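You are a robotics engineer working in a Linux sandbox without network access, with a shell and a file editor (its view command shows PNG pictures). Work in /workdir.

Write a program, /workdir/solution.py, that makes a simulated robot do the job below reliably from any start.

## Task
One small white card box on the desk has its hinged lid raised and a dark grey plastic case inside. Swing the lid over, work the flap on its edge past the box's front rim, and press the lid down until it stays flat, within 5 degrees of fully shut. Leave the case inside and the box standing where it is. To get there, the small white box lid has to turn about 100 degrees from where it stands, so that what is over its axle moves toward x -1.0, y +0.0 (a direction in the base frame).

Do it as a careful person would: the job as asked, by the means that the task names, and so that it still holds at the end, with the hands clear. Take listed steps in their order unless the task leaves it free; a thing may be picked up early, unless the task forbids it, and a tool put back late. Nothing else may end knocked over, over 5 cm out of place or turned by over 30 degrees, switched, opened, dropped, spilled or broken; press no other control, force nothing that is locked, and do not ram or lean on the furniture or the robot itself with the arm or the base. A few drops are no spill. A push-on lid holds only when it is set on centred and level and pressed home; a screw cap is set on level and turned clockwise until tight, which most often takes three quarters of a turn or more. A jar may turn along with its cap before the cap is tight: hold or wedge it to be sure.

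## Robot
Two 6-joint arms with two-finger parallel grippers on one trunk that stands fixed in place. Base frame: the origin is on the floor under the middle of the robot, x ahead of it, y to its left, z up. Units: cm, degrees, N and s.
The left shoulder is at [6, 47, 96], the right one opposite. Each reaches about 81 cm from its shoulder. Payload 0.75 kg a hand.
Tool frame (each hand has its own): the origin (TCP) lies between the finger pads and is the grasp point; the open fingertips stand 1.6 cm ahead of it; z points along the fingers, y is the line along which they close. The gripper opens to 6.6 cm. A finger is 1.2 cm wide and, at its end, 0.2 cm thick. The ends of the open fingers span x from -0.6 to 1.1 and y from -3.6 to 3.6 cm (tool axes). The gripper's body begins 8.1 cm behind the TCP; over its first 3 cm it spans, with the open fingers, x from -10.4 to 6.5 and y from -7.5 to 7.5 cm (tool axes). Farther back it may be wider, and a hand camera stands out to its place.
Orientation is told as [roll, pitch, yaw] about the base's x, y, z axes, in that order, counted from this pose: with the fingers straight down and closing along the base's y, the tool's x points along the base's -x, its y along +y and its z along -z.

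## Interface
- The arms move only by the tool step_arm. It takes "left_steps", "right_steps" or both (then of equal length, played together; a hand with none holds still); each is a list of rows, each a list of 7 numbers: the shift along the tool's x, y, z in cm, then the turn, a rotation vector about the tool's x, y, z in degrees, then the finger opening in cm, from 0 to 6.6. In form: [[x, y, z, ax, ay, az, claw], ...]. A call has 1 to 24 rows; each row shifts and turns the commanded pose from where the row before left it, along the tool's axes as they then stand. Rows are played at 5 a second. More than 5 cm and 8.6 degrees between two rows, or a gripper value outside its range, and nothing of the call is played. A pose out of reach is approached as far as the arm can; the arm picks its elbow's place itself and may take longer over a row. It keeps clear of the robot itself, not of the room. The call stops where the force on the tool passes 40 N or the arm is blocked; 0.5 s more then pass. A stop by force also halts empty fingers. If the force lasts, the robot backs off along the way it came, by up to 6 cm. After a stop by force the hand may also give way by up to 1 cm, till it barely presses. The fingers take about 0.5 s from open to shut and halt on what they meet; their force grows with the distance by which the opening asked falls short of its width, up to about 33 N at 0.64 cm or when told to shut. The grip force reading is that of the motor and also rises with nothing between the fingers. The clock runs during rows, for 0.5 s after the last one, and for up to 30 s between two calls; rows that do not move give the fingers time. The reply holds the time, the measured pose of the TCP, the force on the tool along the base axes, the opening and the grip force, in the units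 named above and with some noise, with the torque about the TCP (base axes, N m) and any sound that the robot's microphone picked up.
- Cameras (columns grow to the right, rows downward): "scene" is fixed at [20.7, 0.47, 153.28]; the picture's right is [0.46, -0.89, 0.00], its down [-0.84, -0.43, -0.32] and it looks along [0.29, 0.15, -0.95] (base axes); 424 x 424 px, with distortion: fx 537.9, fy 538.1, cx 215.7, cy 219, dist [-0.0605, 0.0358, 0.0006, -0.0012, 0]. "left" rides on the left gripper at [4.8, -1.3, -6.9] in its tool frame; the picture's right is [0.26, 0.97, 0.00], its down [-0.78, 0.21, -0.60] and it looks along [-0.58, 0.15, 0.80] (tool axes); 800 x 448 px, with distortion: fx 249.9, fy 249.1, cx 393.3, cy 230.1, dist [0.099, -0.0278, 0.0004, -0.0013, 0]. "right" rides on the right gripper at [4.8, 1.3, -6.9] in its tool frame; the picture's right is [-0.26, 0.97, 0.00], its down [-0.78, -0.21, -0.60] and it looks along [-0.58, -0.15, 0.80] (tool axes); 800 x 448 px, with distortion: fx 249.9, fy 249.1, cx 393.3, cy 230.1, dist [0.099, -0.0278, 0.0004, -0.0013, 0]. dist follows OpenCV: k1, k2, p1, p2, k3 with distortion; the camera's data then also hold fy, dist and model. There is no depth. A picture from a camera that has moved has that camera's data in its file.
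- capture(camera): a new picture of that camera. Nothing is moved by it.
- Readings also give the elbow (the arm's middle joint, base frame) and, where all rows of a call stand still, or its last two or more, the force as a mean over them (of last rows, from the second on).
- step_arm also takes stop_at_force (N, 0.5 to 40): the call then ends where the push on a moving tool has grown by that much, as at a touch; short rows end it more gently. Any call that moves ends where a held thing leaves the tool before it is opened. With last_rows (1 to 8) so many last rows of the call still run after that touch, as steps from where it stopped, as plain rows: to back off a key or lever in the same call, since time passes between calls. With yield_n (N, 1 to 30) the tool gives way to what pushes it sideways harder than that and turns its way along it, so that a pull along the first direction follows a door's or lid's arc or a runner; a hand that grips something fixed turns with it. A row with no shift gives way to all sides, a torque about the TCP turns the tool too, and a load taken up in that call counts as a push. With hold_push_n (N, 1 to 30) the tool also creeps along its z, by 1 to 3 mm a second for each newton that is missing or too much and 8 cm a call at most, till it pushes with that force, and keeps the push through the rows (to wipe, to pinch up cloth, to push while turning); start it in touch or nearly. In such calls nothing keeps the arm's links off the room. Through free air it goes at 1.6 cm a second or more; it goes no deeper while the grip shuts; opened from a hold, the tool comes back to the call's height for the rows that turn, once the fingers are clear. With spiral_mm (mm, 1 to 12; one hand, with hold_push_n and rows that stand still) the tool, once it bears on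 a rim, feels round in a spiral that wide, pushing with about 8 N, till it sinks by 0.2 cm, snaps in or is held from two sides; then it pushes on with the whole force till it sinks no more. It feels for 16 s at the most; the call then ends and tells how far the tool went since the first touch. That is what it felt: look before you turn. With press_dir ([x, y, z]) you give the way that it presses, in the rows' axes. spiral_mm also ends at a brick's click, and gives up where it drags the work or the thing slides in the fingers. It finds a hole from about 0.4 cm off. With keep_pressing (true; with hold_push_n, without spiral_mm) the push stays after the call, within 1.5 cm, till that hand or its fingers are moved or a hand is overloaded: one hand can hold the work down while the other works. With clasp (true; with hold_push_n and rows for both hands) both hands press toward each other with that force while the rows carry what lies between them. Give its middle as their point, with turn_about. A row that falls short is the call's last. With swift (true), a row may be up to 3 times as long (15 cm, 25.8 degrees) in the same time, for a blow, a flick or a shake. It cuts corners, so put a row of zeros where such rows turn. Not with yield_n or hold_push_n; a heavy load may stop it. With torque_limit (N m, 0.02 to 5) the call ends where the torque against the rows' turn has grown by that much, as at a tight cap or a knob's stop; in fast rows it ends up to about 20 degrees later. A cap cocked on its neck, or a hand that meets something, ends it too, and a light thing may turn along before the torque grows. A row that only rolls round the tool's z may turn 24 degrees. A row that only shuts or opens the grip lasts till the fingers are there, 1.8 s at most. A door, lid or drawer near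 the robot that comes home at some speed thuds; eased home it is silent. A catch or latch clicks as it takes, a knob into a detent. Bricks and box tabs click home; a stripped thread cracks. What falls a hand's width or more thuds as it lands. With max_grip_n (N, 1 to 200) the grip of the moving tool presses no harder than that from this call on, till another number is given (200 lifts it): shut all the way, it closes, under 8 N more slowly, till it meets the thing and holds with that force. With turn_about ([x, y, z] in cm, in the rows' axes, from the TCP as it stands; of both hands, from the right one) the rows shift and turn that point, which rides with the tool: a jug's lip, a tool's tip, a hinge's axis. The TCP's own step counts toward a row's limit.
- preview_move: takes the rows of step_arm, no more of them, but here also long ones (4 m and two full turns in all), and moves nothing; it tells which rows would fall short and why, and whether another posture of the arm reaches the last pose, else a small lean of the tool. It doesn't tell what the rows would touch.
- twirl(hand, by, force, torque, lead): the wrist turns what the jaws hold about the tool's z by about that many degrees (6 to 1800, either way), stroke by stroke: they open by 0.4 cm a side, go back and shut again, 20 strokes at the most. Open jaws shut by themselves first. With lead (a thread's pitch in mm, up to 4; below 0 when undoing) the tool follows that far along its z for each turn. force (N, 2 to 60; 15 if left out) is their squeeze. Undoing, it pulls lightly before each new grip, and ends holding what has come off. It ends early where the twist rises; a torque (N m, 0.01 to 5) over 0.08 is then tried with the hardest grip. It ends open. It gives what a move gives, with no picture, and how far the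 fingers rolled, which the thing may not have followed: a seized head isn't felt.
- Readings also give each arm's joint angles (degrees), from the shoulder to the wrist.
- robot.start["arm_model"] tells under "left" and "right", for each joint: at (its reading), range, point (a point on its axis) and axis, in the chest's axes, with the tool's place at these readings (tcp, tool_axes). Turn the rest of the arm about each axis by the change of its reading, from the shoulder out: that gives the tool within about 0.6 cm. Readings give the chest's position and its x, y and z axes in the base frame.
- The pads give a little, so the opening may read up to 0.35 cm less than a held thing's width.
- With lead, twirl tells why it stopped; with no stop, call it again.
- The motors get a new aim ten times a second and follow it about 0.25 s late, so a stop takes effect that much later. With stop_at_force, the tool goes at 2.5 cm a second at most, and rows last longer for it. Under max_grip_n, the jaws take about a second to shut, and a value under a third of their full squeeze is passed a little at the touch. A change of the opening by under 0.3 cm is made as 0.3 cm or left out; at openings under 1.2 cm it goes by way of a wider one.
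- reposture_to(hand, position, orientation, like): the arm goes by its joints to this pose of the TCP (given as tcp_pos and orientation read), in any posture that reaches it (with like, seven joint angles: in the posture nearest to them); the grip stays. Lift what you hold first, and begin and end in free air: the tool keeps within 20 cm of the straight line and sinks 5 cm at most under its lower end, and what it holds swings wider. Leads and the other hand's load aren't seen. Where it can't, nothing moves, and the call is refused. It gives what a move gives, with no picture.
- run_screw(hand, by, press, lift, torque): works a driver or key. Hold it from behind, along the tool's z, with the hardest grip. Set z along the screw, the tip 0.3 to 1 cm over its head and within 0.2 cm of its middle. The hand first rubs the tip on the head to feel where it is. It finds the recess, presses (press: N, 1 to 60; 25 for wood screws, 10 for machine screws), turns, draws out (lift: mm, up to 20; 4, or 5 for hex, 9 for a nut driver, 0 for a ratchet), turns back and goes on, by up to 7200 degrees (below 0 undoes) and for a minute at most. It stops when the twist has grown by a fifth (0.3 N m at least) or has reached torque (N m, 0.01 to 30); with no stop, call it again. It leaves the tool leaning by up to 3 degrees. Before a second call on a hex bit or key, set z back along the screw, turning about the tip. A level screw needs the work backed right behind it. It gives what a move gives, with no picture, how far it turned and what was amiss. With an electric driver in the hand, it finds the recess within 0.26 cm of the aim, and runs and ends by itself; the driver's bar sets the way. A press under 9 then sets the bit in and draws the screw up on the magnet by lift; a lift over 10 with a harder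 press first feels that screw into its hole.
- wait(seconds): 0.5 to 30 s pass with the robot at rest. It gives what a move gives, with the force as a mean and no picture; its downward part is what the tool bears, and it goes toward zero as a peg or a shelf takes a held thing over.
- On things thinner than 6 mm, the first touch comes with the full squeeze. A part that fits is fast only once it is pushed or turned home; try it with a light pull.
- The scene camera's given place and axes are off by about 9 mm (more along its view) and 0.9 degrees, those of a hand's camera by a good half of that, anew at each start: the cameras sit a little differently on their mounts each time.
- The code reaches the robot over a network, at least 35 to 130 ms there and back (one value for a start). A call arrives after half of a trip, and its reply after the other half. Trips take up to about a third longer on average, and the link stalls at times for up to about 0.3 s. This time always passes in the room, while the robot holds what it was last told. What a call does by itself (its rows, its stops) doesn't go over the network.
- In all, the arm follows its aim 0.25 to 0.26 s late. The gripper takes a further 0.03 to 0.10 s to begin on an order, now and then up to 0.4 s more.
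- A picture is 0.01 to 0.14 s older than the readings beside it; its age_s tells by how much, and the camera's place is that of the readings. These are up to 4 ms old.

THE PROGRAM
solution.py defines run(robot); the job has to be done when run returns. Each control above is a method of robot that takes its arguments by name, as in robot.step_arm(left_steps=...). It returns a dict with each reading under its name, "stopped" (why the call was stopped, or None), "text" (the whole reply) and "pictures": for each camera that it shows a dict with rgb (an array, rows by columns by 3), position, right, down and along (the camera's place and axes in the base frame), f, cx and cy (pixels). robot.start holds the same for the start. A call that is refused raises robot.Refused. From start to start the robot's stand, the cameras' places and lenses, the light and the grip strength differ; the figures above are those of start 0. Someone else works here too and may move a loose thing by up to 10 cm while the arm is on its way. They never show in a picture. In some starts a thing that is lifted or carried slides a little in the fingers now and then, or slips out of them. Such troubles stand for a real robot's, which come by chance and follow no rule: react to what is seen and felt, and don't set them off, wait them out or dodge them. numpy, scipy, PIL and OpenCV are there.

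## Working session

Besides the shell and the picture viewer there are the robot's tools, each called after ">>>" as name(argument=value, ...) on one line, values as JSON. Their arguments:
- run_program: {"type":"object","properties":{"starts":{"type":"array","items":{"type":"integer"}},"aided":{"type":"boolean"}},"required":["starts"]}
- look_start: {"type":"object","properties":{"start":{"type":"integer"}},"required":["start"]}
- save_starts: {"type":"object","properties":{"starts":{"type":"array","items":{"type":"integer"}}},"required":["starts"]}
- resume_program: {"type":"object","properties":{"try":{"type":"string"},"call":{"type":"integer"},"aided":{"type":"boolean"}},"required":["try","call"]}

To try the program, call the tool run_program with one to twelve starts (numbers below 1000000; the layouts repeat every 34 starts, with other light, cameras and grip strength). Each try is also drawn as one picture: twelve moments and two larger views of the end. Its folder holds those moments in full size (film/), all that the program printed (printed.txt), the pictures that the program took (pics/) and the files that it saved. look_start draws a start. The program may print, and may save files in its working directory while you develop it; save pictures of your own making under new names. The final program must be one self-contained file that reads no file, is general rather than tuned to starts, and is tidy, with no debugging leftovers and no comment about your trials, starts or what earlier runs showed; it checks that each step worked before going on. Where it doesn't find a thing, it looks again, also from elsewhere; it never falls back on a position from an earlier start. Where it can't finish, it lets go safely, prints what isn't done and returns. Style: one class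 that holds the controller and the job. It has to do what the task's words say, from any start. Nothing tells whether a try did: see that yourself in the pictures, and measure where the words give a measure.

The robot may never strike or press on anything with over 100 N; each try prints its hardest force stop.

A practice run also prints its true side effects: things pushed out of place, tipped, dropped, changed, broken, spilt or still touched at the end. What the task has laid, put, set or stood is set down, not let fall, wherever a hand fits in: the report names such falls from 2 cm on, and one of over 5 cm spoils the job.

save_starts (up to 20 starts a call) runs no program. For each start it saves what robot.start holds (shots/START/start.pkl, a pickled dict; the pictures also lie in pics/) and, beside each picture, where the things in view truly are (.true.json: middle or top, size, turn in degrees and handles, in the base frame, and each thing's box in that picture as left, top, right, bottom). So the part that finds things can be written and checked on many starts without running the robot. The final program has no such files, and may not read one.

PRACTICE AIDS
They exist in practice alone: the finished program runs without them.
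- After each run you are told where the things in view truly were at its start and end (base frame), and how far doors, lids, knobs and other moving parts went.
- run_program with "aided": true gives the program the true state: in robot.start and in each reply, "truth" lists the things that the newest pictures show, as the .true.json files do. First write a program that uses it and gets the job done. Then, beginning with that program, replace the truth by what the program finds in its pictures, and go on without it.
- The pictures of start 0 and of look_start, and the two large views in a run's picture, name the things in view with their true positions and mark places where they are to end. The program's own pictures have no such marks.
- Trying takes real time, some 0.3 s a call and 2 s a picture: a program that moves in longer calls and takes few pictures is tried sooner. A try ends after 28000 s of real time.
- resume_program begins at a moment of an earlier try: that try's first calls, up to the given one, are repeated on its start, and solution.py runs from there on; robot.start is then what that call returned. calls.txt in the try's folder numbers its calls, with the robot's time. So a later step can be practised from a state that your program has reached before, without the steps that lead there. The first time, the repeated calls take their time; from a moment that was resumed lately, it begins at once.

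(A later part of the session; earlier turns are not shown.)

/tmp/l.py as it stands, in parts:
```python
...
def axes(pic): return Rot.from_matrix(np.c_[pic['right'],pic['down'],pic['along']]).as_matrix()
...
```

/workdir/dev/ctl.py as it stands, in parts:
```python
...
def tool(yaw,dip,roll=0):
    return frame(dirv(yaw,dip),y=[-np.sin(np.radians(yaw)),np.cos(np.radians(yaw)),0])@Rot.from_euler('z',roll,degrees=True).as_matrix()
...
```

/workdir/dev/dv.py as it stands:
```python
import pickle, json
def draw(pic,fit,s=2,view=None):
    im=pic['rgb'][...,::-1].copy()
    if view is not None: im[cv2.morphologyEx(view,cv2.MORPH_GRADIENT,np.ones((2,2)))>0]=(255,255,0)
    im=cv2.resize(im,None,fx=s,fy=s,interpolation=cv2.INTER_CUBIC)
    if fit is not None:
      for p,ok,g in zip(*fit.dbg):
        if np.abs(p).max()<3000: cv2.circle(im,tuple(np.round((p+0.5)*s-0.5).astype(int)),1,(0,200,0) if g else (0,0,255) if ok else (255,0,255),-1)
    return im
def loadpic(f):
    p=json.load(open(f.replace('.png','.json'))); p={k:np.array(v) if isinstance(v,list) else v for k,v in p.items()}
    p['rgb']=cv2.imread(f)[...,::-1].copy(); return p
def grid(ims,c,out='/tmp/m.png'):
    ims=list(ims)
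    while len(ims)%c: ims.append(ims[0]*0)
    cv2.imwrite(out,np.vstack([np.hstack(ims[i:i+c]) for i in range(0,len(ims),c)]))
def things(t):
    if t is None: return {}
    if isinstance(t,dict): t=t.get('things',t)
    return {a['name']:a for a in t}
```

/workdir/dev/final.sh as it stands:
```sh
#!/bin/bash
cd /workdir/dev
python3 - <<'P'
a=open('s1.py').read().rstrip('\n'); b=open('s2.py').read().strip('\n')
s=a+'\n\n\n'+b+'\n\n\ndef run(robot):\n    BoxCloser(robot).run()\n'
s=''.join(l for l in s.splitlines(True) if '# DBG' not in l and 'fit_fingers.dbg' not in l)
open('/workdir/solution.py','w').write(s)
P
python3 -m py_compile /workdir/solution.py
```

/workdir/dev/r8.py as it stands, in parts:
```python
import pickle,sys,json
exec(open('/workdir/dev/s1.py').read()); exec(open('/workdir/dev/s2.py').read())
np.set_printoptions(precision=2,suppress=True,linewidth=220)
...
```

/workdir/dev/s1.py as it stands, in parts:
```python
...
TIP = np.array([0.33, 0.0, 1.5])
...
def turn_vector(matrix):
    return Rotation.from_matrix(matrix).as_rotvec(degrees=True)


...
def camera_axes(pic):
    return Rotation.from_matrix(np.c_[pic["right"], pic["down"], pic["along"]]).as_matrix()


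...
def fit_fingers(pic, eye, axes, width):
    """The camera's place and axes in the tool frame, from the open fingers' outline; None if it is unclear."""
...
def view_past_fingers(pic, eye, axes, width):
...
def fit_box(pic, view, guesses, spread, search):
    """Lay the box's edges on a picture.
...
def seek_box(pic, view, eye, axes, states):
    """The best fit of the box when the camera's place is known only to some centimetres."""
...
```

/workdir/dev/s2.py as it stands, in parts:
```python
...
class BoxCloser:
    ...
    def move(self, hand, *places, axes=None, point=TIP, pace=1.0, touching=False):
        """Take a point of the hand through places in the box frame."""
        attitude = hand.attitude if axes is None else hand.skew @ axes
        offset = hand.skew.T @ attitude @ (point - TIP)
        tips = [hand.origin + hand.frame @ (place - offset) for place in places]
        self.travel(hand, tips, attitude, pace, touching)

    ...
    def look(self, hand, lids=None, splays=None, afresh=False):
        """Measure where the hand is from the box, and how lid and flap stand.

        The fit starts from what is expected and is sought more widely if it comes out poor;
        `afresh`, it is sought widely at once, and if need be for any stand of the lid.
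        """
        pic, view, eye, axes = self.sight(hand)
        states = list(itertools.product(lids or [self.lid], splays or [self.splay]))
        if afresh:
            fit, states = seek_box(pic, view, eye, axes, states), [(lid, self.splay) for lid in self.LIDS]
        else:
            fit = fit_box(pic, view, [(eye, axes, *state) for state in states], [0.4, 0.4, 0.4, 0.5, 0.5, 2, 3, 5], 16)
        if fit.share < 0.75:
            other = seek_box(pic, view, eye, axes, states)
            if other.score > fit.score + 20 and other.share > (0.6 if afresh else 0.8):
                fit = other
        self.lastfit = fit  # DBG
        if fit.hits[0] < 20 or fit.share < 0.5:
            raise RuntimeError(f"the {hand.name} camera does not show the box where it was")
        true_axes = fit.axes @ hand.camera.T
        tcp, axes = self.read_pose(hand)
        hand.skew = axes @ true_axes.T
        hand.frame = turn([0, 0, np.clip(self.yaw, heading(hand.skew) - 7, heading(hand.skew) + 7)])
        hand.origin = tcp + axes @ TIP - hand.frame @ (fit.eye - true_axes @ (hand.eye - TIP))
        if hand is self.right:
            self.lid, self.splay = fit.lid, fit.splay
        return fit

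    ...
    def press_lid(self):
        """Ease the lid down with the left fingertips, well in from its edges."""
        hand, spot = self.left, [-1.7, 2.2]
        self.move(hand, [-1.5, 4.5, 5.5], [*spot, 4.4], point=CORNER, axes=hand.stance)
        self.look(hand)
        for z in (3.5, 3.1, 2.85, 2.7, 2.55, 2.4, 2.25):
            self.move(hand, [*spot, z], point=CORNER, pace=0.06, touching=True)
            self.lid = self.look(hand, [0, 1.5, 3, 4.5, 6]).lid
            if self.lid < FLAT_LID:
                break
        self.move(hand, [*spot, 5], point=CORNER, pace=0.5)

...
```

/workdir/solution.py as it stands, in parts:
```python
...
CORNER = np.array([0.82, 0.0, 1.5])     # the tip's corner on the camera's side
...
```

View /tmp/m.png

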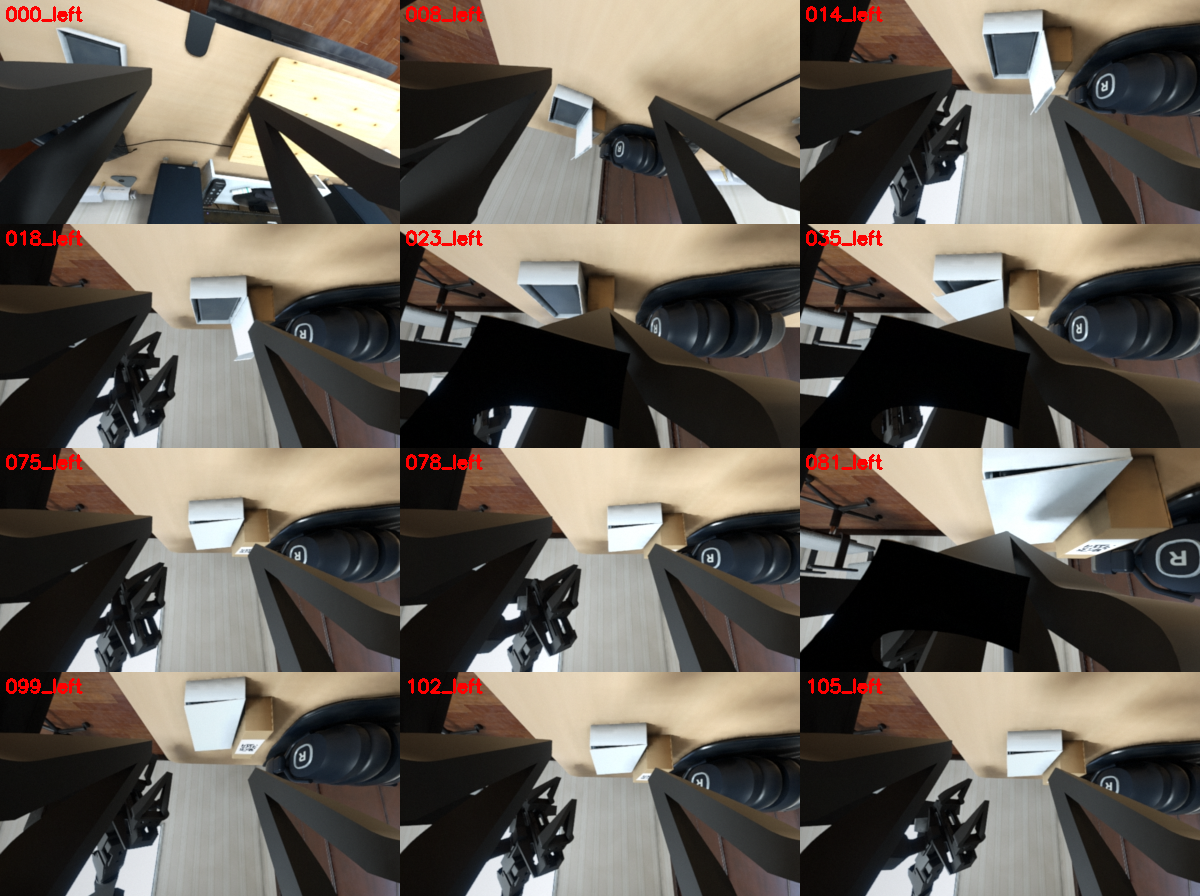

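```bash
cd /workdir && cat > /tmp/e.py <<'E'
import sys,glob,os
exec(open('/workdir/dev/s1.py').read()); exec(open('/workdir/dev/dv.py').read())
np.set_printoptions(precision=2,suppress=True,linewidth=220)
d='/workdir/runs/049_start7140'; box=np.array([50.6,6.1,70.6])
def P(n): return loadpic(f'{d}/pics/{n:03d}_left.png')
eye0=np.array([4.8,-1.3,-6.9]); cam0=Rotation.from_matrix(np.c_[[0.26,0.97,0],[-0.78,0.21,-0.6],[-0.58,0.15,0.8]]).as_matrix()
p=P(8); E,C=fit_fingers({**p,'rgb':np.maximum(p['rgb'],P(0)['rgb'])},eye0,cam0,6.59); print('mount',E,turn_vector(C@cam0.T))
for a,b in ((78,81),(105,108),(129,132)):
  prev=None
  for n,w in ((a,6.6),(b,0)):
    pic=P(n); view=view_past_fingers(pic,E,C,w); tool=camera_axes(pic)@cam0.T; tip=pic['position']+tool@(TIP-eye0)
    tp,ta=(tip-box,tool) if prev is None else (prev[0]+tip-prev[2],prev[1]@prev[3].T@tool)
    e,ax=tp+ta@(E-TIP),ta@C
    f=seek_box(pic,view,e,ax,[(4,-3)]) if prev is None else fit_box(pic,view,[(e,ax,4,-3)],[0.4,0.4,0.4,0.5,0.5,2,3,5],16)
    t=f.axes@C.T; prev=(f.eye-t@(E-TIP),t,tip,tool)
    print(n,'expected',tp,'fit',prev[0],'lid %.1f'%f.lid,f.hits,f.shown,'%.2f'%f.share)
E
python3 /tmp/e.py; for f in runs/04[1348]_*/log.txt; do awk '/== press_lid/{s=1} /== return/{s=0} s&&/ l (ok|BAD)/{match($0,/\[ *[0-9]+/); printf "%d,", substr($0,RSTART+1,RLENGTH-1)} END{printf " "}' $f; done
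```

```text
mount [ 3.63 -1.37 -5.94] [ 0.21 -0.02 -0.07]
78 expected [-3.13 11.26  7.45] fit [-3.17 10.99  6.96] lid 4.0 [ 69. 130.   0.] [ 71. 130.   1.] 0.99
81 expected [-1.81  1.84  4.87] fit [-2.07  1.97  4.85] lid 4.3 [16. 90.  0.] [21. 91.  0.] 0.95
105 expected [-3.05 11.1   7.08] fit [-3.07 10.84  6.59] lid 4.1 [ 70. 130.   0.] [ 72. 130.   1.] 0.99
108 expected [-1.13  1.75  5.05] fit [-1.39  1.88  5.05] lid 4.3 [13. 91.  0.] [17. 92.  0.] 0.95
129 expected [-3.06 11.07  7.28] fit [-3.14 10.83  6.82] lid 4.1 [ 69. 129.   0.] [ 71. 130.   1.] 0.98
132 expected [-1.55  1.7   4.81] fit [-1.76  1.8   4.79] lid 4.4 [17. 89.  0.] [20. 90.  0.] 0.96
39,61,51,45,42,35,37, 39,71,57,44,43, 58,70,68,45,44,45, 24,38,61,55,46,43, 67,65,60,41, 71,68,60,47, 64,71,68,55,46, 74,74,58,47, 38,65,64,44,44, 60,53,41,25,11,57,45, 32,65,64,46,43, 56,64,65,52,44, 66,70,62,39, 68,67,59,47,41, 69,69,66,43, 63,70,67,46, 51,93,67,70,52,95,60,58,48,38,36, 43,71,68,71,36,69,57,42, 27,40,39,39,35,37, 72,72,64,48, 33,58,58,39, 66,71,65,45,46, 64,66,68,54,46, 
```

```bash
cd /workdir && cp dev/s2.py dev/s2_l.py && python3 - <<'E'
p='/workdir/dev/s2.py'; s=open(p).read()
for old,new in (("        if fit.hits[0] < 20 or fit.share < 0.5:\n",
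 "        if fit.hits.sum() < 40 or fit.share < (0.5 if fit.hits[0] >= 20 else 0.8):      # Stricter without the tray.\n"),
 ("self.move(hand, [-1.5, 4.5, 5.5], [*spot, 4.4], point=CORNER, axes=hand.stance)",
  "self.move(hand, [-1.5, 5, 5.5], [-1.7, 3.2, 4.4], point=CORNER, axes=hand.stance)")):
    assert s.count(old)==1; s=s.replace(old,new)
open(p,'w').write(s)
E
dev/final.sh && diff dev/final_v4.py solution.py; cp solution.py dev/final_v5.py; awk 'length>120' solution.py | wc -l; grep -c -E "DBG|lastfit|dbg|truth" solution.py
```

```text
638c638
<         if fit.hits[0] < 20 or fit.share < 0.5:
---
>         if fit.hits.sum() < 40 or fit.share < (0.5 if fit.hits[0] >= 20 else 0.8):      # Stricter without the tray.
756c756
<         self.move(hand, [-1.5, 4.5, 5.5], [*spot, 4.4], point=CORNER, axes=hand.stance)
---
>         self.move(hand, [-1.5, 5, 5.5], [-1.7, 3.2, 4.4], point=CORNER, axes=hand.stance)
0
0
```

>>> run_program(starts=[7140,8160,8161,8162,8163,8164,8165,8166,8167,8168,8169,8172])

```text
start 7140: the program ran to its end; ended at 170 s after 132 calls; force stops 0; side effects: none; picture: runs/050_start7140/film.png
truly, at the start (base frame, cm): small white box lid middle [54.0, 6.1, 76.4], turned to 99.6 degrees (shut 0.0, open 150.0); small white box tuck flap middle [54.1, 6.1, 79.5], turned to -36.6 degrees (shut -40.0, open 20.0); board case middle [50.5, 6.0, 72.0], turned -90.0 degrees; small white box middle [50.4, 6.0, 71.9], turned -90.0 degrees; brown camera box middle [55.5, 5.1, 73.0], turned -91.0 degrees; right clamp knob middle [42.7, 23.7, 63.7], turned to 0.0 degrees (shut 0.0, open 90.0); brown camera box lid middle [57.0, 5.1, 73.0], turned to -0.0 degrees (shut 0.0, open 150.0); right ear cup middle [66.7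, 3.1, 75.6], turned to 0.0 degrees (shut 0.0, open 25.0); desk crank middle [40.7, 9.6, 60.2], turned to -0.0 degrees (shut 0.0, open 14400.0); computer mouse middle [45.8, 35.5, 59.0], turned -77.0 degrees; right speaker grille middle [81.1, 28.3, 84.9], turned -91.0 degrees; mouse mat middle [48.9, 35.4, 56.9], turned -90.0 degrees; left ear cup middle [72.5, 3.1, 75.6], turned to -0.0 degrees (shut 0.0, open -25.0); right key middle [39.6, 47.0, 59.3], slid to -0.0 (shut 0.0, open 0.4); headphones middle [69.6, -3.9, 74.4], turned -90.0 degrees; Up key middle [41.5, 48.9, 59.4], slid to -0.0 (shut 0.0, open 0.4)
truly, at the end (base frame, cm): small white box lid middle [50.7, 6.2, 73.3], turned to -0.0 degrees (shut 0.0, open 150.0); small white box middle [50.7, 6.2, 71.9], turned -87.0 degrees; brown camera box middle [55.5, 5.1, 73.0], turned -90.0 degrees; brown camera box lid middle [57.0, 5.1, 73.0], turned to -0.0 degrees (shut 0.0, open 150.0); computer mouse middle [45.8, 35.5, 59.0], turned -77.0 degrees; desk crank middle [40.7, 9.6, 60.2], turned to -0.0 degrees (shut 0.0, open 14400.0)
truly, parts that move: small white box lid turns from 0 (shut) to 150 (open) degrees: 99.6 at the start, -0 to 99.6 on the way, -0 at the end; small white box tuck flap turns from -40 (shut) to 20 (open) degrees: -36.6 at the start, -36.9 to 19 on the way, -0.2 at the end; right clamp knob turns from 0 (shut) to 90 (open) degrees: 0 at the start, 0 to 0 on the way, 0 at the end; brown camera box lid turns from 0 (shut) to 150 (open) degrees: -0 at the start, -0 to -0 on the way, -0 at the end; right ear cup turns from 0 (shut) to 25 (open) degrees: 0 at the start, 0 to 0 on the way, 0 at the end; desk crank turns from 0 (shut) to 14400 (open) degrees: -0 at the start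, -0 to -0 on the way, -0 at the end; left ear cup turns from 0 (shut) to -25 (open) degrees: -0 at the start, -0 to -0 on the way, -0 at the end; right key slides from 0 (shut) to 4 (open) mm: -0 at the start, -0 to -0 on the way, -0 at the end
The box is shut: its flap is inside and its lid 0.0 degrees from flat.

start 8160: the program ran to its end; ended at 112 s after 80 calls; force stops 0; side effects: none; picture: runs/050_start8160/film.png
truly, at the start (base frame, cm): small white box lid middle [54.0, 6.1, 76.4], turned to 99.6 degrees (shut 0.0, open 150.0); small white box tuck flap middle [54.1, 6.1, 79.5], turned to -36.6 degrees (shut -40.0, open 20.0); board case middle [50.5, 6.0, 72.0], turned -90.0 degrees; small white box middle [50.4, 6.0, 71.9], turned -90.0 degrees; brown camera box middle [55.5, 5.1, 73.0], turned -91.0 degrees; brown camera box lid middle [57.0, 5.1, 73.0], turned to -0.0 degrees (shut 0.0, open 150.0); right ear cup middle [66.7, 3.1, 75.6], turned to 0.0 degrees (shut 0.0, open 25.0); headphones middle [69.6, -3.9, 74.4], turned -90.0 degrees; right speaker grille middle [81.1, 28.3, 84.9], turned -91.0 degrees; left ear cup middle [72.5, 3.1, 75.6], turned to -0.0 degrees (shut 0.0, open -25.0); desk crank middle [40.7, 9.6, 60.2], turned to -0.0 degrees (shut 0.0, open 14400.0); computer mouse middle [45.8, 35.5, 59.0], turned -77.0 degrees; headphone pouch middle [74.5, 0.8, 71.2], turned -90.0 degrees
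truly, at the end (base frame, cm): small white box lid middle [50.4, 6.2, 73.3], turned to -0.0 degrees (shut 0.0, open 150.0); small white box middle [50.4, 6.2, 71.9], turned -89.0 degrees; brown camera box middle [55.5, 5.1, 73.0], turned -91.0 degrees; brown camera box lid middle [57.0, 5.1, 73.0], turned to -0.0 degrees (shut 0.0, open 150.0); computer mouse middle [45.8, 35.5, 59.0], turned -77.0 degrees; desk crank middle [40.7, 9.6, 60.2], turned to -0.0 degrees (shut 0.0, open 14400.0)
truly, parts that move: small white box lid turns from 0 (shut) to 150 (open) degrees: 99.6 at the start, -0 to 99.6 on the way, -0 at the end; small white box tuck flap turns from -40 (shut) to 20 (open) degrees: -36.6 at the start, -36.9 to 20 on the way, -0.2 at the end; brown camera box lid turns from 0 (shut) to 150 (open) degrees: -0 at the start, -0 to -0 on the way, -0 at the end; right ear cup turns from 0 (shut) to 25 (open) degrees: 0 at the start, 0 to 0 on the way, 0 at the end; left ear cup turns from 0 (shut) to -25 (open) degrees: -0 at the start, -0 to -0 on the way, -0 at the end; desk crank turns from 0 (shut) to 14400 (open) degrees: -0 at the start, -0 to -0 on the way, -0 at the end; right key slides from 0 (shut) to 4 (open) mm: -0 at the start, -0 to -0 on the way, -0 at the end; down key slides from 0 (shut) to 4 (open) mm: -0 at the start, -0 to -0 on the way, -0 at the end
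The box is shut: its flap is inside and its lid 0.1 degrees from flat.

start 8161: the program ran to its end; ended at 126 s after 93 calls; force stops 0; side effects: none; picture: runs/050_start8161/film.png
truly, at the start (base frame, cm): small white box lid middle [49.0, -3.9, 76.4], turned to 99.6 degrees (shut 0.0, open 150.0); small white box tuck flap middle [49.1, -3.9, 79.5], turned to -36.6 degrees (shut -40.0, open 20.0); board case middle [45.5, -4.0, 72.0], turned -90.0 degrees; brown camera box middle [50.5, -4.9, 73.0], turned -91.0 degrees; small white box middle [45.4, -4.0, 71.9], turned -90.0 degrees; brown camera box lid middle [52.0, -4.9, 73.0], turned to -0.0 degrees (shut 0.0, open 150.0); right ear cup middle [61.7, -6.9, 75.6], turned to 0.0 degrees (shut 0.0, open 25.0); headphones middle [64.6, -13.9, 74.4], turned -90.0 degrees; left ear cup middle [67.5, -6.9, 75.6], turned to -0.0 degrees (shut 0.0, open -25.0); desk crank middle [35.7, -0.4, 60.2], turned to -0.0 degrees (shut 0.0, open 14400.0); headphone pouch middle [69.5, -9.2, 71.2], turned -90.0 degrees
truly, at the end (base frame, cm): small white box lid middle [45.8, -4.1, 73.3], turned to -0.0 degrees (shut 0.0, open 150.0); brown camera box middle [50.6, -4.9, 73.0], turned -88.0 degrees; small white box middle [45.8, -4.1, 71.9], turned -85.0 degrees; wooden writing slope middle [50.7, 52.4, 74.1], turned -89.0 degrees; brown camera box lid middle [52.1, -4.9, 73.0], turned to -0.0 degrees (shut 0.0, open 150.0); headphones middle [64.6, -13.9, 74.4], turned -90.0 degrees; right ear cup middle [61.7, -6.9, 75.6], turned to 0.0 degrees (shut 0.0, open 25.0); right key middle [34.6, 37.0, 59.3], slid to -0.0 (shut 0.0, open 0.4); computer mouse middle [40.8, 25.5, 59.0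], turned -77.0 degrees; mouse mat middle [43.9, 25.4, 56.9], turned -90.0 degrees; right speaker grille middle [76.1, 18.3, 84.9], turned -91.0 degrees; left ear cup middle [67.5, -6.9, 75.6], turned to -0.0 degrees (shut 0.0, open -25.0)
truly, parts that move: small white box lid turns from 0 (shut) to 150 (open) degrees: 99.6 at the start, -0 to 99.6 on the way, -0 at the end; small white box tuck flap turns from -40 (shut) to 20 (open) degrees: -36.6 at the start, -36.9 to 20 on the way, -0.2 at the end; brown camera box lid turns from 0 (shut) to 150 (open) degrees: -0 at the start, -0 to -0 on the way, -0 at the end; right ear cup turns from 0 (shut) to 25 (open) degrees: 0 at the start, 0 to 0 on the way, 0 at the end; left ear cup turns from 0 (shut) to -25 (open) degrees: -0 at the start, -0 to -0 on the way, -0 at the end; desk crank turns from 0 (shut) to 14400 (open) degrees: -0 at the start, -0 to -0 on the way, -0 at the end; right key slides from 0 (shut) to 4 (open) mm: -0 at the start, -0 to -0 on the way, -0 at the end; down key slides from 0 (shut) to 4 (open) mm: -0 at the start, -0 to -0 on the way, -0 at the end
The box is shut: its flap is inside and its lid 0.3 degrees from flat.

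start 8162: the program ran to its end; ended at 118 s after 87 calls; force stops 0; side effects: none; picture: runs/050_start8162/film.png
truly, at the start (base frame, cm): small white box lid middle [49.0, 1.1, 76.4], turned to 99.6 degrees (shut 0.0, open 150.0); small white box tuck flap middle [49.1, 1.1, 79.5], turned to -36.6 degrees (shut -40.0, open 20.0); board case middle [45.5, 1.0, 72.0], turned -90.0 degrees; brown camera box middle [50.5, 0.1, 73.0], turned -91.0 degrees; small white box middle [45.4, 1.0, 71.9], turned -90.0 degrees; brown camera box lid middle [52.0, 0.1, 73.0], turned to -0.0 degrees (shut 0.0, open 150.0); right ear cup middle [61.7, -1.9, 75.6], turned to 0.0 degrees (shut 0.0, open 25.0); headphones middle [64.6, -8.9, 74.4], turned -90.0 degrees; left ear cup middle [67.5, -1.9, 75.6], turned to -0.0 degrees (shut 0.0, open -25.0); desk crank middle [35.7, 4.6, 60.2], turned to -0.0 degrees (shut 0.0, open 14400.0); headphone pouch middle [69.5, -4.2, 71.2], turned -90.0 degrees; computer mouse middle [40.8, 30.5, 59.0], turned -77.0 degrees; right speaker grille middle [76.1, 23.3, 84.9], turned -91.0 degrees; mouse mat middle [43.9, 30.4, 56.9], turned -90.0 degrees; right key middle [34.6, 42.0, 59.3], slid to -0.0 (shut 0.0, open 0.4)
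truly, at the end (base frame, cm): small white box lid middle [45.6, 1.3, 73.3], turned to -0.0 degrees (shut 0.0, open 150.0); small white box middle [45.6, 1.3, 71.9], turned -89.0 degrees; brown camera box middle [50.5, 0.1, 73.0], turned -91.0 degrees; brown camera box lid middle [52.0, 0.1, 73.0], turned to -0.0 degrees (shut 0.0, open 150.0); computer mouse middle [40.8, 30.5, 59.0], turned -77.0 degrees; wooden writing slope middle [50.7, 57.4, 74.1], turned -89.0 degrees; headphones middle [64.6, -8.9, 74.4], turned -90.0 degrees; right speaker grille middle [76.1, 23.3, 84.9], turned -91.0 degrees; mouse mat middle [43.9, 30.4, 56.9], turned -90.0 degrees; right ear cup middle [61.7, -1.9, 75.6], turned to 0.0 degrees (shut 0.0, open 25.0)
truly, parts that move: small white box lid turns from 0 (shut) to 150 (open) degrees: 99.6 at the start, -0 to 99.6 on the way, -0 at the end; small white box tuck flap turns from -40 (shut) to 20 (open) degrees: -36.6 at the start, -36.9 to 17.1 on the way, -0.2 at the end; brown camera box lid turns from 0 (shut) to 150 (open) degrees: -0 at the start, -0 to -0 on the way, -0 at the end; right ear cup turns from 0 (shut) to 25 (open) degrees: 0 at the start, 0 to 0 on the way, 0 at the end; left ear cup turns from 0 (shut) to -25 (open) degrees: -0 at the start, -0 to -0 on the way, -0 at the end; desk crank turns from 0 (shut) to 14400 (open) degrees: -0 at the start, -0 to -0 on the way, -0 at the end; right key slides from 0 (shut) to 4 (open) mm: -0 at the start, -0 to -0 on the way, -0 at the end; down key slides from 0 (shut) to 4 (open) mm: -0 at the start, -0 to -0 on the way, -0 at the end
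The box is shut: its flap is inside and its lid 0.5 degrees from flat.

start 8163: the program ran to its end; ended at 123 s after 89 calls; force stops 0; side effects: none; picture: runs/050_start8163/film.png
truly, at the start (base frame, cm): small white box lid middle [54.0, 6.1, 76.4], turned to 99.6 degrees (shut 0.0, open 150.0); small white box tuck flap middle [54.1, 6.1, 79.5], turned to -36.6 degrees (shut -40.0, open 20.0); board case middle [50.5, 6.0, 72.0], turned -90.0 degrees; small white box middle [50.4, 6.0, 71.9], turned -90.0 degrees; brown camera box middle [55.5, 5.1, 73.0], turned -91.0 degrees; brown camera box lid middle [57.0, 5.1, 73.0], turned to -0.0 degrees (shut 0.0, open 150.0); desk crank middle [40.7, 9.6, 60.2], turned to -0.0 degrees (shut 0.0, open 14400.0); right ear cup middle [66.7, 3.1, 75.6], turned to 0.0 degrees (shut 0.0, open 25.0); headphones middle [69.6, -3.9, 74.4], turned -90.0 degrees
truly, at the end (base frame, cm): small white box lid middle [50.7, 6.1, 73.3], turned to -0.0 degrees (shut 0.0, open 150.0); small white box middle [50.7, 6.1, 71.9], turned -87.0 degrees; brown camera box middle [55.5, 5.1, 73.0], turned -91.0 degrees; brown camera box lid middle [57.0, 5.1, 73.0], turned to -0.0 degrees (shut 0.0, open 150.0); computer mouse middle [45.8, 35.5, 59.0], turned -77.0 degrees; desk crank middle [40.7, 9.6, 60.2], turned to -0.0 degrees (shut 0.0, open 14400.0)
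truly, parts that move: small white box lid turns from 0 (shut) to 150 (open) degrees: 99.6 at the start, -0 to 99.6 on the way, -0 at the end; small white box tuck flap turns from -40 (shut) to 20 (open) degrees: -36.6 at the start, -36.9 to 20 on the way, -0.2 at the end; brown camera box lid turns from 0 (shut) to 150 (open) degrees: -0 at the start, -0 to -0 on the way, -0 at the end; desk crank turns from 0 (shut) to 14400 (open) degrees: -0 at the start, -0 to -0 on the way, -0 at the end; right ear cup turns from 0 (shut) to 25 (open) degrees: 0 at the start, 0 to 0 on the way, 0 at the end; left ear cup turns from 0 (shut) to -25 (open) degrees: -0 at the start, -0 to -0 on the way, -0 at the end; right key slides from 0 (shut) to 4 (open) mm: -0 at the start, -0 to -0 on the way, -0 at the end; down key slides from 0 (shut) to 4 (open) mm: -0 at the start, -0 to -0 on the way, -0 at the end
The box is shut: its flap is inside and its lid 0.0 degrees from flat.

start 8164: the program ran to its end; ended at 120 s after 89 calls; force stops 0; side effects: none; picture: runs/050_start8164/film.png
truly, at the start (base frame, cm): small white box lid middle [49.0, -3.9, 76.4], turned to 99.6 degrees (shut 0.0, open 150.0); small white box tuck flap middle [49.1, -3.9, 79.5], turned to -36.6 degrees (shut -40.0, open 20.0); board case middle [45.5, -4.0, 72.0], turned -90.0 degrees; brown camera box middle [50.5, -4.9, 73.0], turned -91.0 degrees; small white box middle [45.4, -4.0, 71.9], turned -90.0 degrees; brown camera box lid middle [52.0, -4.9, 73.0], turned to -0.0 degrees (shut 0.0, open 150.0); right ear cup middle [61.7, -6.9, 75.6], turned to 0.0 degrees (shut 0.0, open 25.0); headphones middle [64.6, -13.9, 74.4], turned -90.0 degrees; left ear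 cup middle [67.5, -6.9, 75.6], turned to -0.0 degrees (shut 0.0, open -25.0); desk crank middle [35.7, -0.4, 60.2], turned to -0.0 degrees (shut 0.0, open 14400.0); right speaker grille middle [76.1, 18.3, 84.9], turned -91.0 degrees; headphone pouch middle [69.5, -9.2, 71.2], turned -90.0 degrees; computer mouse middle [40.8, 25.5, 59.0], turned -77.0 degrees; mouse mat middle [43.9, 25.4, 56.9], turned -90.0 degrees; right key middle [34.6, 37.0, 59.3], slid to -0.0 (shut 0.0, open 0.4)
truly, at the end (base frame, cm): small white box lid middle [45.8, -4.0, 73.3], turned to -0.0 degrees (shut 0.0, open 150.0); brown camera box middle [50.6, -4.9, 73.0], turned -88.0 degrees; small white box middle [45.8, -4.0, 71.9], turned -85.0 degrees; brown camera box lid middle [52.1, -4.8, 73.0], turned to -0.0 degrees (shut 0.0, open 150.0); wooden writing slope middle [50.7, 52.4, 74.1], turned -89.0 degrees; headphones middle [64.6, -13.9, 74.4], turned -90.0 degrees; right ear cup middle [61.7, -6.9, 75.6], turned to 0.0 degrees (shut 0.0, open 25.0); right key middle [34.6, 37.0, 59.3], slid to -0.0 (shut 0.0, open 0.4); computer mouse middle [40.8, 25.5, 59.0], turned -77.0 degrees; down key middle [34.6, 38.9, 59.3], slid to -0.0 (shut 0.0, open 0.4); left key middle [34.6, 40.8, 59.3], slid to -0.0 (shut 0.0, open 0.4); right ctrl key middle [34.6, 43.4, 59.3], slid to -0.0 (shut 0.0, open 0.4); mouse mat middle [43.9, 25.4, 56.9], turned -90.0 degrees; right speaker grille middle [76.1, 18.3, 84.9], turned -91.0 degrees; menu key middle [34.7, 45.8, 59.3], slid to -0.0 (shut 0.0, open 0.4); left ear cup middle [67.5, -6.9, 75.6], turned to -0.0 degrees (shut 0.0, open -25.0)
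truly, parts that move: small white box lid turns from 0 (shut) to 150 (open) degrees: 99.6 at the start, -0 to 99.6 on the way, -0 at the end; small white box tuck flap turns from -40 (shut) to 20 (open) degrees: -36.6 at the start, -36.9 to 20 on the way, -0.2 at the end; brown camera box lid turns from 0 (shut) to 150 (open) degrees: -0 at the start, -0 to -0 on the way, -0 at the end; right ear cup turns from 0 (shut) to 25 (open) degrees: 0 at the start, 0 to 0 on the way, 0 at the end; left ear cup turns from 0 (shut) to -25 (open) degrees: -0 at the start, -0 to -0 on the way, -0 at the end; desk crank turns from 0 (shut) to 14400 (open) degrees: -0 at the start, -0 to -0 on the way, -0 at the end; right key slides from 0 (shut) to 4 (open) mm: -0 at the start, -0 to -0 on the way, -0 at the end; down key slides from 0 (shut) to 4 (open) mm: -0 at the start, -0 to -0 on the way, -0 at the end
The box is shut: its flap is inside and its lid 0.5 degrees from flat.

start 8165: the program ran to its end; ended at 129 s after 89 calls; force stops 0; side effects: none; picture: runs/050_start8165/film.png
truly, at the start (base frame, cm): small white box lid middle [49.0, 1.1, 76.4], turned to 99.6 degrees (shut 0.0, open 150.0); small white box tuck flap middle [49.1, 1.1, 79.5], turned to -36.6 degrees (shut -40.0, open 20.0); board case middle [45.5, 1.0, 72.0], turned -90.0 degrees; small white box middle [45.4, 1.0, 71.9], turned -90.0 degrees; brown camera box middle [50.5, 0.1, 73.0], turned -91.0 degrees; right ear cup middle [61.7, -1.9, 75.6], turned to 0.0 degrees (shut 0.0, open 25.0); headphones middle [64.6, -8.9, 74.4], turned -90.0 degrees; desk crank middle [35.7, 4.6, 60.2], turned to -0.0 degrees (shut 0.0, open 14400.0); left ear cup middle [67.5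, -1.9, 75.6], turned to -0.0 degrees (shut 0.0, open -25.0); computer mouse middle [40.8, 30.5, 59.0], turned -77.0 degrees; mouse mat middle [43.9, 30.4, 56.9], turned -90.0 degrees; right speaker grille middle [76.1, 23.3, 84.9], turned -91.0 degrees; headphone pouch middle [69.5, -4.2, 71.2], turned -90.0 degrees; right key middle [34.6, 42.0, 59.3], slid to -0.0 (shut 0.0, open 0.4); Up key middle [36.5, 43.9, 59.4], slid to -0.0 (shut 0.0, open 0.4); down key middle [34.6, 43.9, 59.3], slid to -0.0 (shut 0.0, open 0.4)
truly, at the end (base frame, cm): small white box lid middle [45.4, 1.2, 73.3], turned to -0.0 degrees (shut 0.0, open 150.0); small white box middle [45.4, 1.2, 71.9], turned -91.0 degrees; brown camera box middle [50.5, 0.1, 73.0], turned -91.0 degrees; computer mouse middle [40.8, 30.5, 59.0], turned -77.0 degrees; brown camera box lid middle [52.0, 0.1, 73.0], turned to -0.0 degrees (shut 0.0, open 150.0); wooden writing slope middle [50.7, 57.4, 74.1], turned -89.0 degrees; headphones middle [64.6, -8.9, 74.4], turned -90.0 degrees; right key middle [34.6, 42.0, 59.3], slid to -0.0 (shut 0.0, open 0.4); right speaker grille middle [76.1, 23.3, 84.9], turned -91.0 degrees; Up key middle [36.5, 43.9, 59.4], slid to -0.0 (shut 0.0, open 0.4); down key middle [34.6, 43.9, 59.3], slid to -0.0 (shut 0.0, open 0.4); mouse mat middle [43.9, 30.4, 56.9], turned -90.0 degrees; right ear cup middle [61.7, -1.9, 75.6], turned to 0.0 degrees (shut 0.0, open 25.0); left key middle [34.6, 45.8, 59.3], slid to -0.0 (shut 0.0, open 0.4)
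truly, parts that move: small white box lid turns from 0 (shut) to 150 (open) degrees: 99.6 at the start, -0 to 99.6 on the way, -0 at the end; small white box tuck flap turns from -40 (shut) to 20 (open) degrees: -36.6 at the start, -36.9 to 20 on the way, -0.2 at the end; right ear cup turns from 0 (shut) to 25 (open) degrees: 0 at the start, 0 to 0 on the way, 0 at the end; desk crank turns from 0 (shut) to 14400 (open) degrees: -0 at the start, -0 to -0 on the way, -0 at the end; left ear cup turns from 0 (shut) to -25 (open) degrees: -0 at the start, -0 to -0 on the way, -0 at the end; right key slides from 0 (shut) to 4 (open) mm: -0 at the start, -0 to -0 on the way, -0 at the end; Up key slides from 0 (shut) to 4 (open) mm: -0 at the start, -0 to -0 on the way, -0 at the end; down key slides from 0 (shut) to 4 (open) mm: -0 at the start, -0 to -0 on the way, -0 at the end
The box is shut: its flap is inside and its lid 0.3 degrees from flat.

start 8166: the program ran to its end; ended at 123 s after 95 calls; force stops 0; side effects: none; picture: runs/050_start8166/film.png
truly, at the start (base frame, cm): small white box lid middle [54.0, 6.1, 76.4], turned to 99.6 degrees (shut 0.0, open 150.0); small white box tuck flap middle [54.1, 6.1, 79.5], turned to -36.6 degrees (shut -40.0, open 20.0); board case middle [50.5, 6.0, 72.0], turned -90.0 degrees; small white box middle [50.4, 6.0, 71.9], turned -90.0 degrees; brown camera box middle [55.5, 5.1, 73.0], turned -91.0 degrees; brown camera box lid middle [57.0, 5.1, 73.0], turned to -0.0 degrees (shut 0.0, open 150.0); desk crank middle [40.7, 9.6, 60.2], turned to -0.0 degrees (shut 0.0, open 14400.0); right ear cup middle [66.7, 3.1, 75.6], turned to 0.0 degrees (shut 0.0, open 25.0)
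truly, at the end (base frame, cm): small white box lid middle [50.5, 6.3, 73.3], turned to -0.0 degrees (shut 0.0, open 150.0); small white box middle [50.5, 6.3, 71.9], turned -88.0 degrees; brown camera box middle [55.5, 5.1, 73.0], turned -91.0 degrees; brown camera box lid middle [57.0, 5.1, 73.0], turned to -0.0 degrees (shut 0.0, open 150.0); computer mouse middle [45.8, 35.5, 59.0], turned -77.0 degrees; desk crank middle [40.7, 9.6, 60.2], turned to -0.0 degrees (shut 0.0, open 14400.0)
truly, parts that move: small white box lid turns from 0 (shut) to 150 (open) degrees: 99.6 at the start, -0 to 99.6 on the way, -0 at the end; small white box tuck flap turns from -40 (shut) to 20 (open) degrees: -36.6 at the start, -36.9 to 19.1 on the way, -0.2 at the end; brown camera box lid turns from 0 (shut) to 150 (open) degrees: -0 at the start, -0 to -0 on the way, -0 at the end; desk crank turns from 0 (shut) to 14400 (open) degrees: -0 at the start, -0 to -0 on the way, -0 at the end; right ear cup turns from 0 (shut) to 25 (open) degrees: 0 at the start, 0 to 0 on the way, 0 at the end; right key slides from 0 (shut) to 4 (open) mm: -0 at the start, -0 to -0 on the way, -0 at the end; left ear cup turns from 0 (shut) to -25 (open) degrees: -0 at the start, -0 to -0 on the way, -0 at the end
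The box is shut: its flap is inside and its lid 0.1 degrees from flat.

start 8167: the program ran to its end; ended at 121 s after 87 calls; force stops 0; side effects: none; picture: runs/050_start8167/film.png
truly, at the start (base frame, cm): small white box lid middle [49.0, -3.9, 76.4], turned to 99.6 degrees (shut 0.0, open 150.0); small white box tuck flap middle [49.1, -3.9, 79.5], turned to -36.6 degrees (shut -40.0, open 20.0); board case middle [45.5, -4.0, 72.0], turned -90.0 degrees; small white box middle [45.4, -4.0, 71.9], turned -90.0 degrees; brown camera box middle [50.5, -4.9, 73.0], turned -91.0 degrees; brown camera box lid middle [52.0, -4.9, 73.0], turned to -0.0 degrees (shut 0.0, open 150.0); right ear cup middle [61.7, -6.9, 75.6], turned to 0.0 degrees (shut 0.0, open 25.0); headphones middle [64.6, -13.9, 74.4], turned -90.0 degrees; computer mouse middle [40.8, 25.5, 59.0], turned -77.0 degrees; desk crank middle [35.7, -0.4, 60.2], turned to -0.0 degrees (shut 0.0, open 14400.0); right speaker grille middle [76.1, 18.3, 84.9], turned -91.0 degrees; mouse mat middle [43.9, 25.4, 56.9], turned -90.0 degrees; left ear cup middle [67.5, -6.9, 75.6], turned to -0.0 degrees (shut 0.0, open -25.0); headphone pouch middle [69.5, -9.2, 71.2], turned -90.0 degrees; wooden writing slope middle [50.7, 52.4, 74.1], turned -89.0 degrees
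truly, at the end (base frame, cm): small white box lid middle [45.6, -3.8, 73.3], turned to -0.0 degrees (shut 0.0, open 150.0); brown camera box middle [50.5, -4.9, 73.0], turned -91.0 degrees; wooden writing slope middle [50.7, 52.4, 74.1], turned -89.0 degrees; small white box middle [45.6, -3.8, 71.9], turned -89.0 degrees; brown camera box lid middle [52.0, -4.9, 73.0], turned to -0.0 degrees (shut 0.0, open 150.0); headphones middle [64.6, -13.9, 74.4], turned -90.0 degrees; right ear cup middle [61.7, -6.9, 75.6], turned to 0.0 degrees (shut 0.0, open 25.0); computer mouse middle [40.8, 25.5, 59.0], turned -77.0 degrees; mouse mat middle [43.9, 25.4, 56.9], turned -90.0 degrees; right speaker grille middle [76.1, 18.3, 84.9], turned -91.0 degrees; left ear cup middle [67.5, -6.9, 75.6], turned to -0.0 degrees (shut 0.0, open -25.0)
truly, parts that move: small white box lid turns from 0 (shut) to 150 (open) degrees: 99.6 at the start, -0 to 99.6 on the way, -0 at the end; small white box tuck flap turns from -40 (shut) to 20 (open) degrees: -36.6 at the start, -36.9 to 20 on the way, -0.2 at the end; brown camera box lid turns from 0 (shut) to 150 (open) degrees: -0 at the start, -0 to -0 on the way, -0 at the end; right ear cup turns from 0 (shut) to 25 (open) degrees: 0 at the start, 0 to 0 on the way, 0 at the end; desk crank turns from 0 (shut) to 14400 (open) degrees: -0 at the start, -0 to -0 on the way, -0 at the end; left ear cup turns from 0 (shut) to -25 (open) degrees: -0 at the start, -0 to -0 on the way, -0 at the end; right key slides from 0 (shut) to 4 (open) mm: -0 at the start, -0 to -0 on the way, -0 at the end
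The box is shut: its flap is inside and its lid 0.2 degrees from flat.

start 8168: the program ran to its end; ended at 119 s after 85 calls; force stops 0; side effects: none; picture: runs/050_start8168/film.png
truly, at the start (base frame, cm): small white box lid middle [49.0, 1.1, 76.4], turned to 99.6 degrees (shut 0.0, open 150.0); small white box tuck flap middle [49.1, 1.1, 79.5], turned to -36.6 degrees (shut -40.0, open 20.0); board case middle [45.5, 1.0, 72.0], turned -90.0 degrees; brown camera box middle [50.5, 0.1, 73.0], turned -91.0 degrees; small white box middle [45.4, 1.0, 71.9], turned -90.0 degrees; brown camera box lid middle [52.0, 0.1, 73.0], turned to -0.0 degrees (shut 0.0, open 150.0); headphones middle [64.6, -8.9, 74.4], turned -90.0 degrees; right ear cup middle [61.7, -1.9, 75.6], turned to 0.0 degrees (shut 0.0, open 25.0); left ear cup middle [67.5, -1.9, 75.6], turned to -0.0 degrees (shut 0.0, open -25.0); headphone pouch middle [69.5, -4.2, 71.2], turned -90.0 degrees; desk crank middle [35.7, 4.6, 60.2], turned to -0.0 degrees (shut 0.0, open 14400.0); right speaker grille middle [76.1, 23.3, 84.9], turned -91.0 degrees; computer mouse middle [40.8, 30.5, 59.0], turned -77.0 degrees; mouse mat middle [43.9, 30.4, 56.9], turned -90.0 degrees
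truly, at the end (base frame, cm): small white box lid middle [45.6, 1.2, 73.3], turned to -0.0 degrees (shut 0.0, open 150.0); small white box middle [45.6, 1.2, 71.9], turned -89.0 degrees; brown camera box middle [50.5, 0.1, 73.0], turned -91.0 degrees; computer mouse middle [40.8, 30.5, 59.0], turned -77.0 degrees; wooden writing slope middle [50.7, 57.4, 74.1], turned -89.0 degrees; brown camera box lid middle [52.0, 0.1, 73.0], turned to -0.0 degrees (shut 0.0, open 150.0); headphones middle [64.6, -8.9, 74.4], turned -90.0 degrees; right key middle [34.6, 42.0, 59.3], slid to -0.0 (shut 0.0, open 0.4); right speaker grille middle [76.1, 23.3, 84.9], turned -91.0 degrees; down key middle [34.6, 43.9, 59.3], slid to -0.0 (shut 0.0, open 0.4); mouse mat middle [43.9, 30.4, 56.9], turned -90.0 degrees; right ear cup middle [61.7, -1.9, 75.6], turned to 0.0 degrees (shut 0.0, open 25.0); left key middle [34.6, 45.8, 59.3], slid to -0.0 (shut 0.0, open 0.4); right ctrl key middle [34.6, 48.4, 59.3], slid to -0.0 (shut 0.0, open 0.4)
truly, parts that move: small white box lid turns from 0 (shut) to 150 (open) degrees: 99.6 at the start, -0 to 99.6 on the way, -0 at the end; small white box tuck flap turns from -40 (shut) to 20 (open) degrees: -36.6 at the start, -36.9 to 20 on the way, -0.2 at the end; brown camera box lid turns from 0 (shut) to 150 (open) degrees: -0 at the start, -0 to -0 on the way, -0 at the end; right ear cup turns from 0 (shut) to 25 (open) degrees: 0 at the start, 0 to 0 on the way, 0 at the end; left ear cup turns from 0 (shut) to -25 (open) degrees: -0 at the start, -0 to -0 on the way, -0 at the end; desk crank turns from 0 (shut) to 14400 (open) degrees: -0 at the start, -0 to -0 on the way, -0 at the end; right key slides from 0 (shut) to 4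 (open) mm: -0 at the start, -0 to -0 on the way, -0 at the end; down key slides from 0 (shut) to 4 (open) mm: -0 at the start, -0 to -0 on the way, -0 at the end
The box is shut: its flap is inside and its lid 0.0 degrees from flat.

start 8169: the program ran to its end; ended at 124 s after 89 calls; force stops 0; side effects: none; picture: runs/050_start8169/film.png
truly, at the start (base frame, cm): small white box lid middle [54.0, 6.1, 76.4], turned to 99.6 degrees (shut 0.0, open 150.0); small white box tuck flap middle [54.1, 6.1, 79.5], turned to -36.6 degrees (shut -40.0, open 20.0); board case middle [50.5, 6.0, 72.0], turned -90.0 degrees; small white box middle [50.4, 6.0, 71.9], turned -90.0 degrees; brown camera box middle [55.5, 5.1, 73.0], turned -91.0 degrees; brown camera box lid middle [57.0, 5.1, 73.0], turned to -0.0 degrees (shut 0.0, open 150.0); right ear cup middle [66.7, 3.1, 75.6], turned to 0.0 degrees (shut 0.0, open 25.0); desk crank middle [40.7, 9.6, 60.2], turned to -0.0 degrees (shut 0.0, open 14400.0); right speaker grille middle [81.1, 28.3, 84.9], turned -91.0 degrees; computer mouse middle [45.8, 35.5, 59.0], turned -77.0 degrees; left ear cup middle [72.5, 3.1, 75.6], turned to -0.0 degrees (shut 0.0, open -25.0)
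truly, at the end (base frame, cm): small white box lid middle [50.8, 6.1, 73.3], turned to -0.0 degrees (shut 0.0, open 150.0); small white box middle [50.8, 6.1, 71.9], turned -87.0 degrees; brown camera box middle [55.6, 5.1, 73.0], turned -89.0 degrees; brown camera box lid middle [57.1, 5.2, 73.0], turned to -0.0 degrees (shut 0.0, open 150.0); computer mouse middle [45.8, 35.5, 59.0], turned -77.0 degrees; desk crank middle [40.7, 9.6, 60.2], turned to -0.0 degrees (shut 0.0, open 14400.0)
truly, parts that move: small white box lid turns from 0 (shut) to 150 (open) degrees: 99.6 at the start, -0 to 99.6 on the way, -0 at the end; small white box tuck flap turns from -40 (shut) to 20 (open) degrees: -36.6 at the start, -36.9 to 20 on the way, -0.2 at the end; brown camera box lid turns from 0 (shut) to 150 (open) degrees: -0 at the start, -0 to -0 on the way, -0 at the end; right ear cup turns from 0 (shut) to 25 (open) degrees: 0 at the start, 0 to 0 on the way, 0 at the end; desk crank turns from 0 (shut) to 14400 (open) degrees: -0 at the start, -0 to -0 on the way, -0 at the end; left ear cup turns from 0 (shut) to -25 (open) degrees: -0 at the start, -0 to -0 on the way, -0 at the end; right key slides from 0 (shut) to 4 (open) mm: -0 at the start, -0 to -0 on the way, -0 at the end; down key slides from 0 (shut) to 4 (open) mm: -0 at the start, -0 to -0 on the way, -0 at the end
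The box is shut: its flap is inside and its lid 0.0 degrees from flat.

start 8172: the program ran to its end; ended at 118 s after 87 calls; force stops 0; side effects: none; picture: runs/050_start8172/film.png
truly, at the start (base frame, cm): small white box lid middle [54.0, 6.1, 76.4], turned to 99.6 degrees (shut 0.0, open 150.0); small white box tuck flap middle [54.1, 6.1, 79.5], turned to -36.6 degrees (shut -40.0, open 20.0); board case middle [50.5, 6.0, 72.0], turned -90.0 degrees; small white box middle [50.4, 6.0, 71.9], turned -90.0 degrees; brown camera box middle [55.5, 5.1, 73.0], turned -91.0 degrees; brown camera box lid middle [57.0, 5.1, 73.0], turned to -0.0 degrees (shut 0.0, open 150.0); right ear cup middle [66.7, 3.1, 75.6], turned to 0.0 degrees (shut 0.0, open 25.0); computer mouse middle [45.8, 35.5, 59.0], turned -77.0 degrees; desk crank middle [40.7, 9.6, 60.2], turned to -0.0 degrees (shut 0.0, open 14400.0); headphones middle [69.6, -3.9, 74.4], turned -90.0 degrees; right speaker grille middle [81.1, 28.3, 84.9], turned -91.0 degrees; mouse mat middle [48.9, 35.4, 56.9], turned -90.0 degrees; right key middle [39.6, 47.0, 59.3], slid to -0.0 (shut 0.0, open 0.4)
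truly, at the end (base frame, cm): small white box lid middle [50.5, 6.1, 73.3], turned to -0.0 degrees (shut 0.0, open 150.0); small white box middle [50.5, 6.1, 71.9], turned -88.0 degrees; brown camera box middle [55.5, 5.1, 73.0], turned -91.0 degrees; brown camera box lid middle [57.0, 5.1, 73.0], turned to -0.0 degrees (shut 0.0, open 150.0); desk crank middle [40.7, 9.6, 60.2], turned to -0.0 degrees (shut 0.0, open 14400.0)
truly, parts that move: small white box lid turns from 0 (shut) to 150 (open) degrees: 99.6 at the start, -0 to 99.6 on the way, -0 at the end; small white box tuck flap turns from -40 (shut) to 20 (open) degrees: -36.6 at the start, -36.9 to 20 on the way, -0.2 at the end; brown camera box lid turns from 0 (shut) to 150 (open) degrees: -0 at the start, -0 to -0 on the way, -0 at the end; right ear cup turns from 0 (shut) to 25 (open) degrees: 0 at the start, 0 to 0 on the way, 0 at the end; desk crank turns from 0 (shut) to 14400 (open) degrees: -0 at the start, -0 to -0 on the way, -0 at the end; right key slides from 0 (shut) to 4 (open) mm: -0 at the start, -0 to -0 on the way, -0 at the end; left ear cup turns from 0 (shut) to -25 (open) degrees: -0 at the start, -0 to -0 on the way, -0 at the end; down key slides from 0 (shut) to 4 (open) mm: -0 at the start, -0 to -0 on the way, -0 at the end
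The box is shut: its flap is inside and its lid 0.5 degrees from flat.
```

```bash
cd /workdir && cmp solution.py dev/final_v5.py && echo same && wc solution.py && ls runs | tail -15 && cat runs/050_start7140/printed.txt | tail -30
```

```text
same
  809  5353 42731 solution.py
049_start7165
049_start7174
049_start7177
050_start7140
050_start8160
050_start8161
050_start8162
050_start8163
050_start8164
050_start8165
050_start8166
050_start8167
050_start8168
050_start8169
050_start8172
The box is shut: its flap is inside and its lid 0.0 degrees from flat.
```

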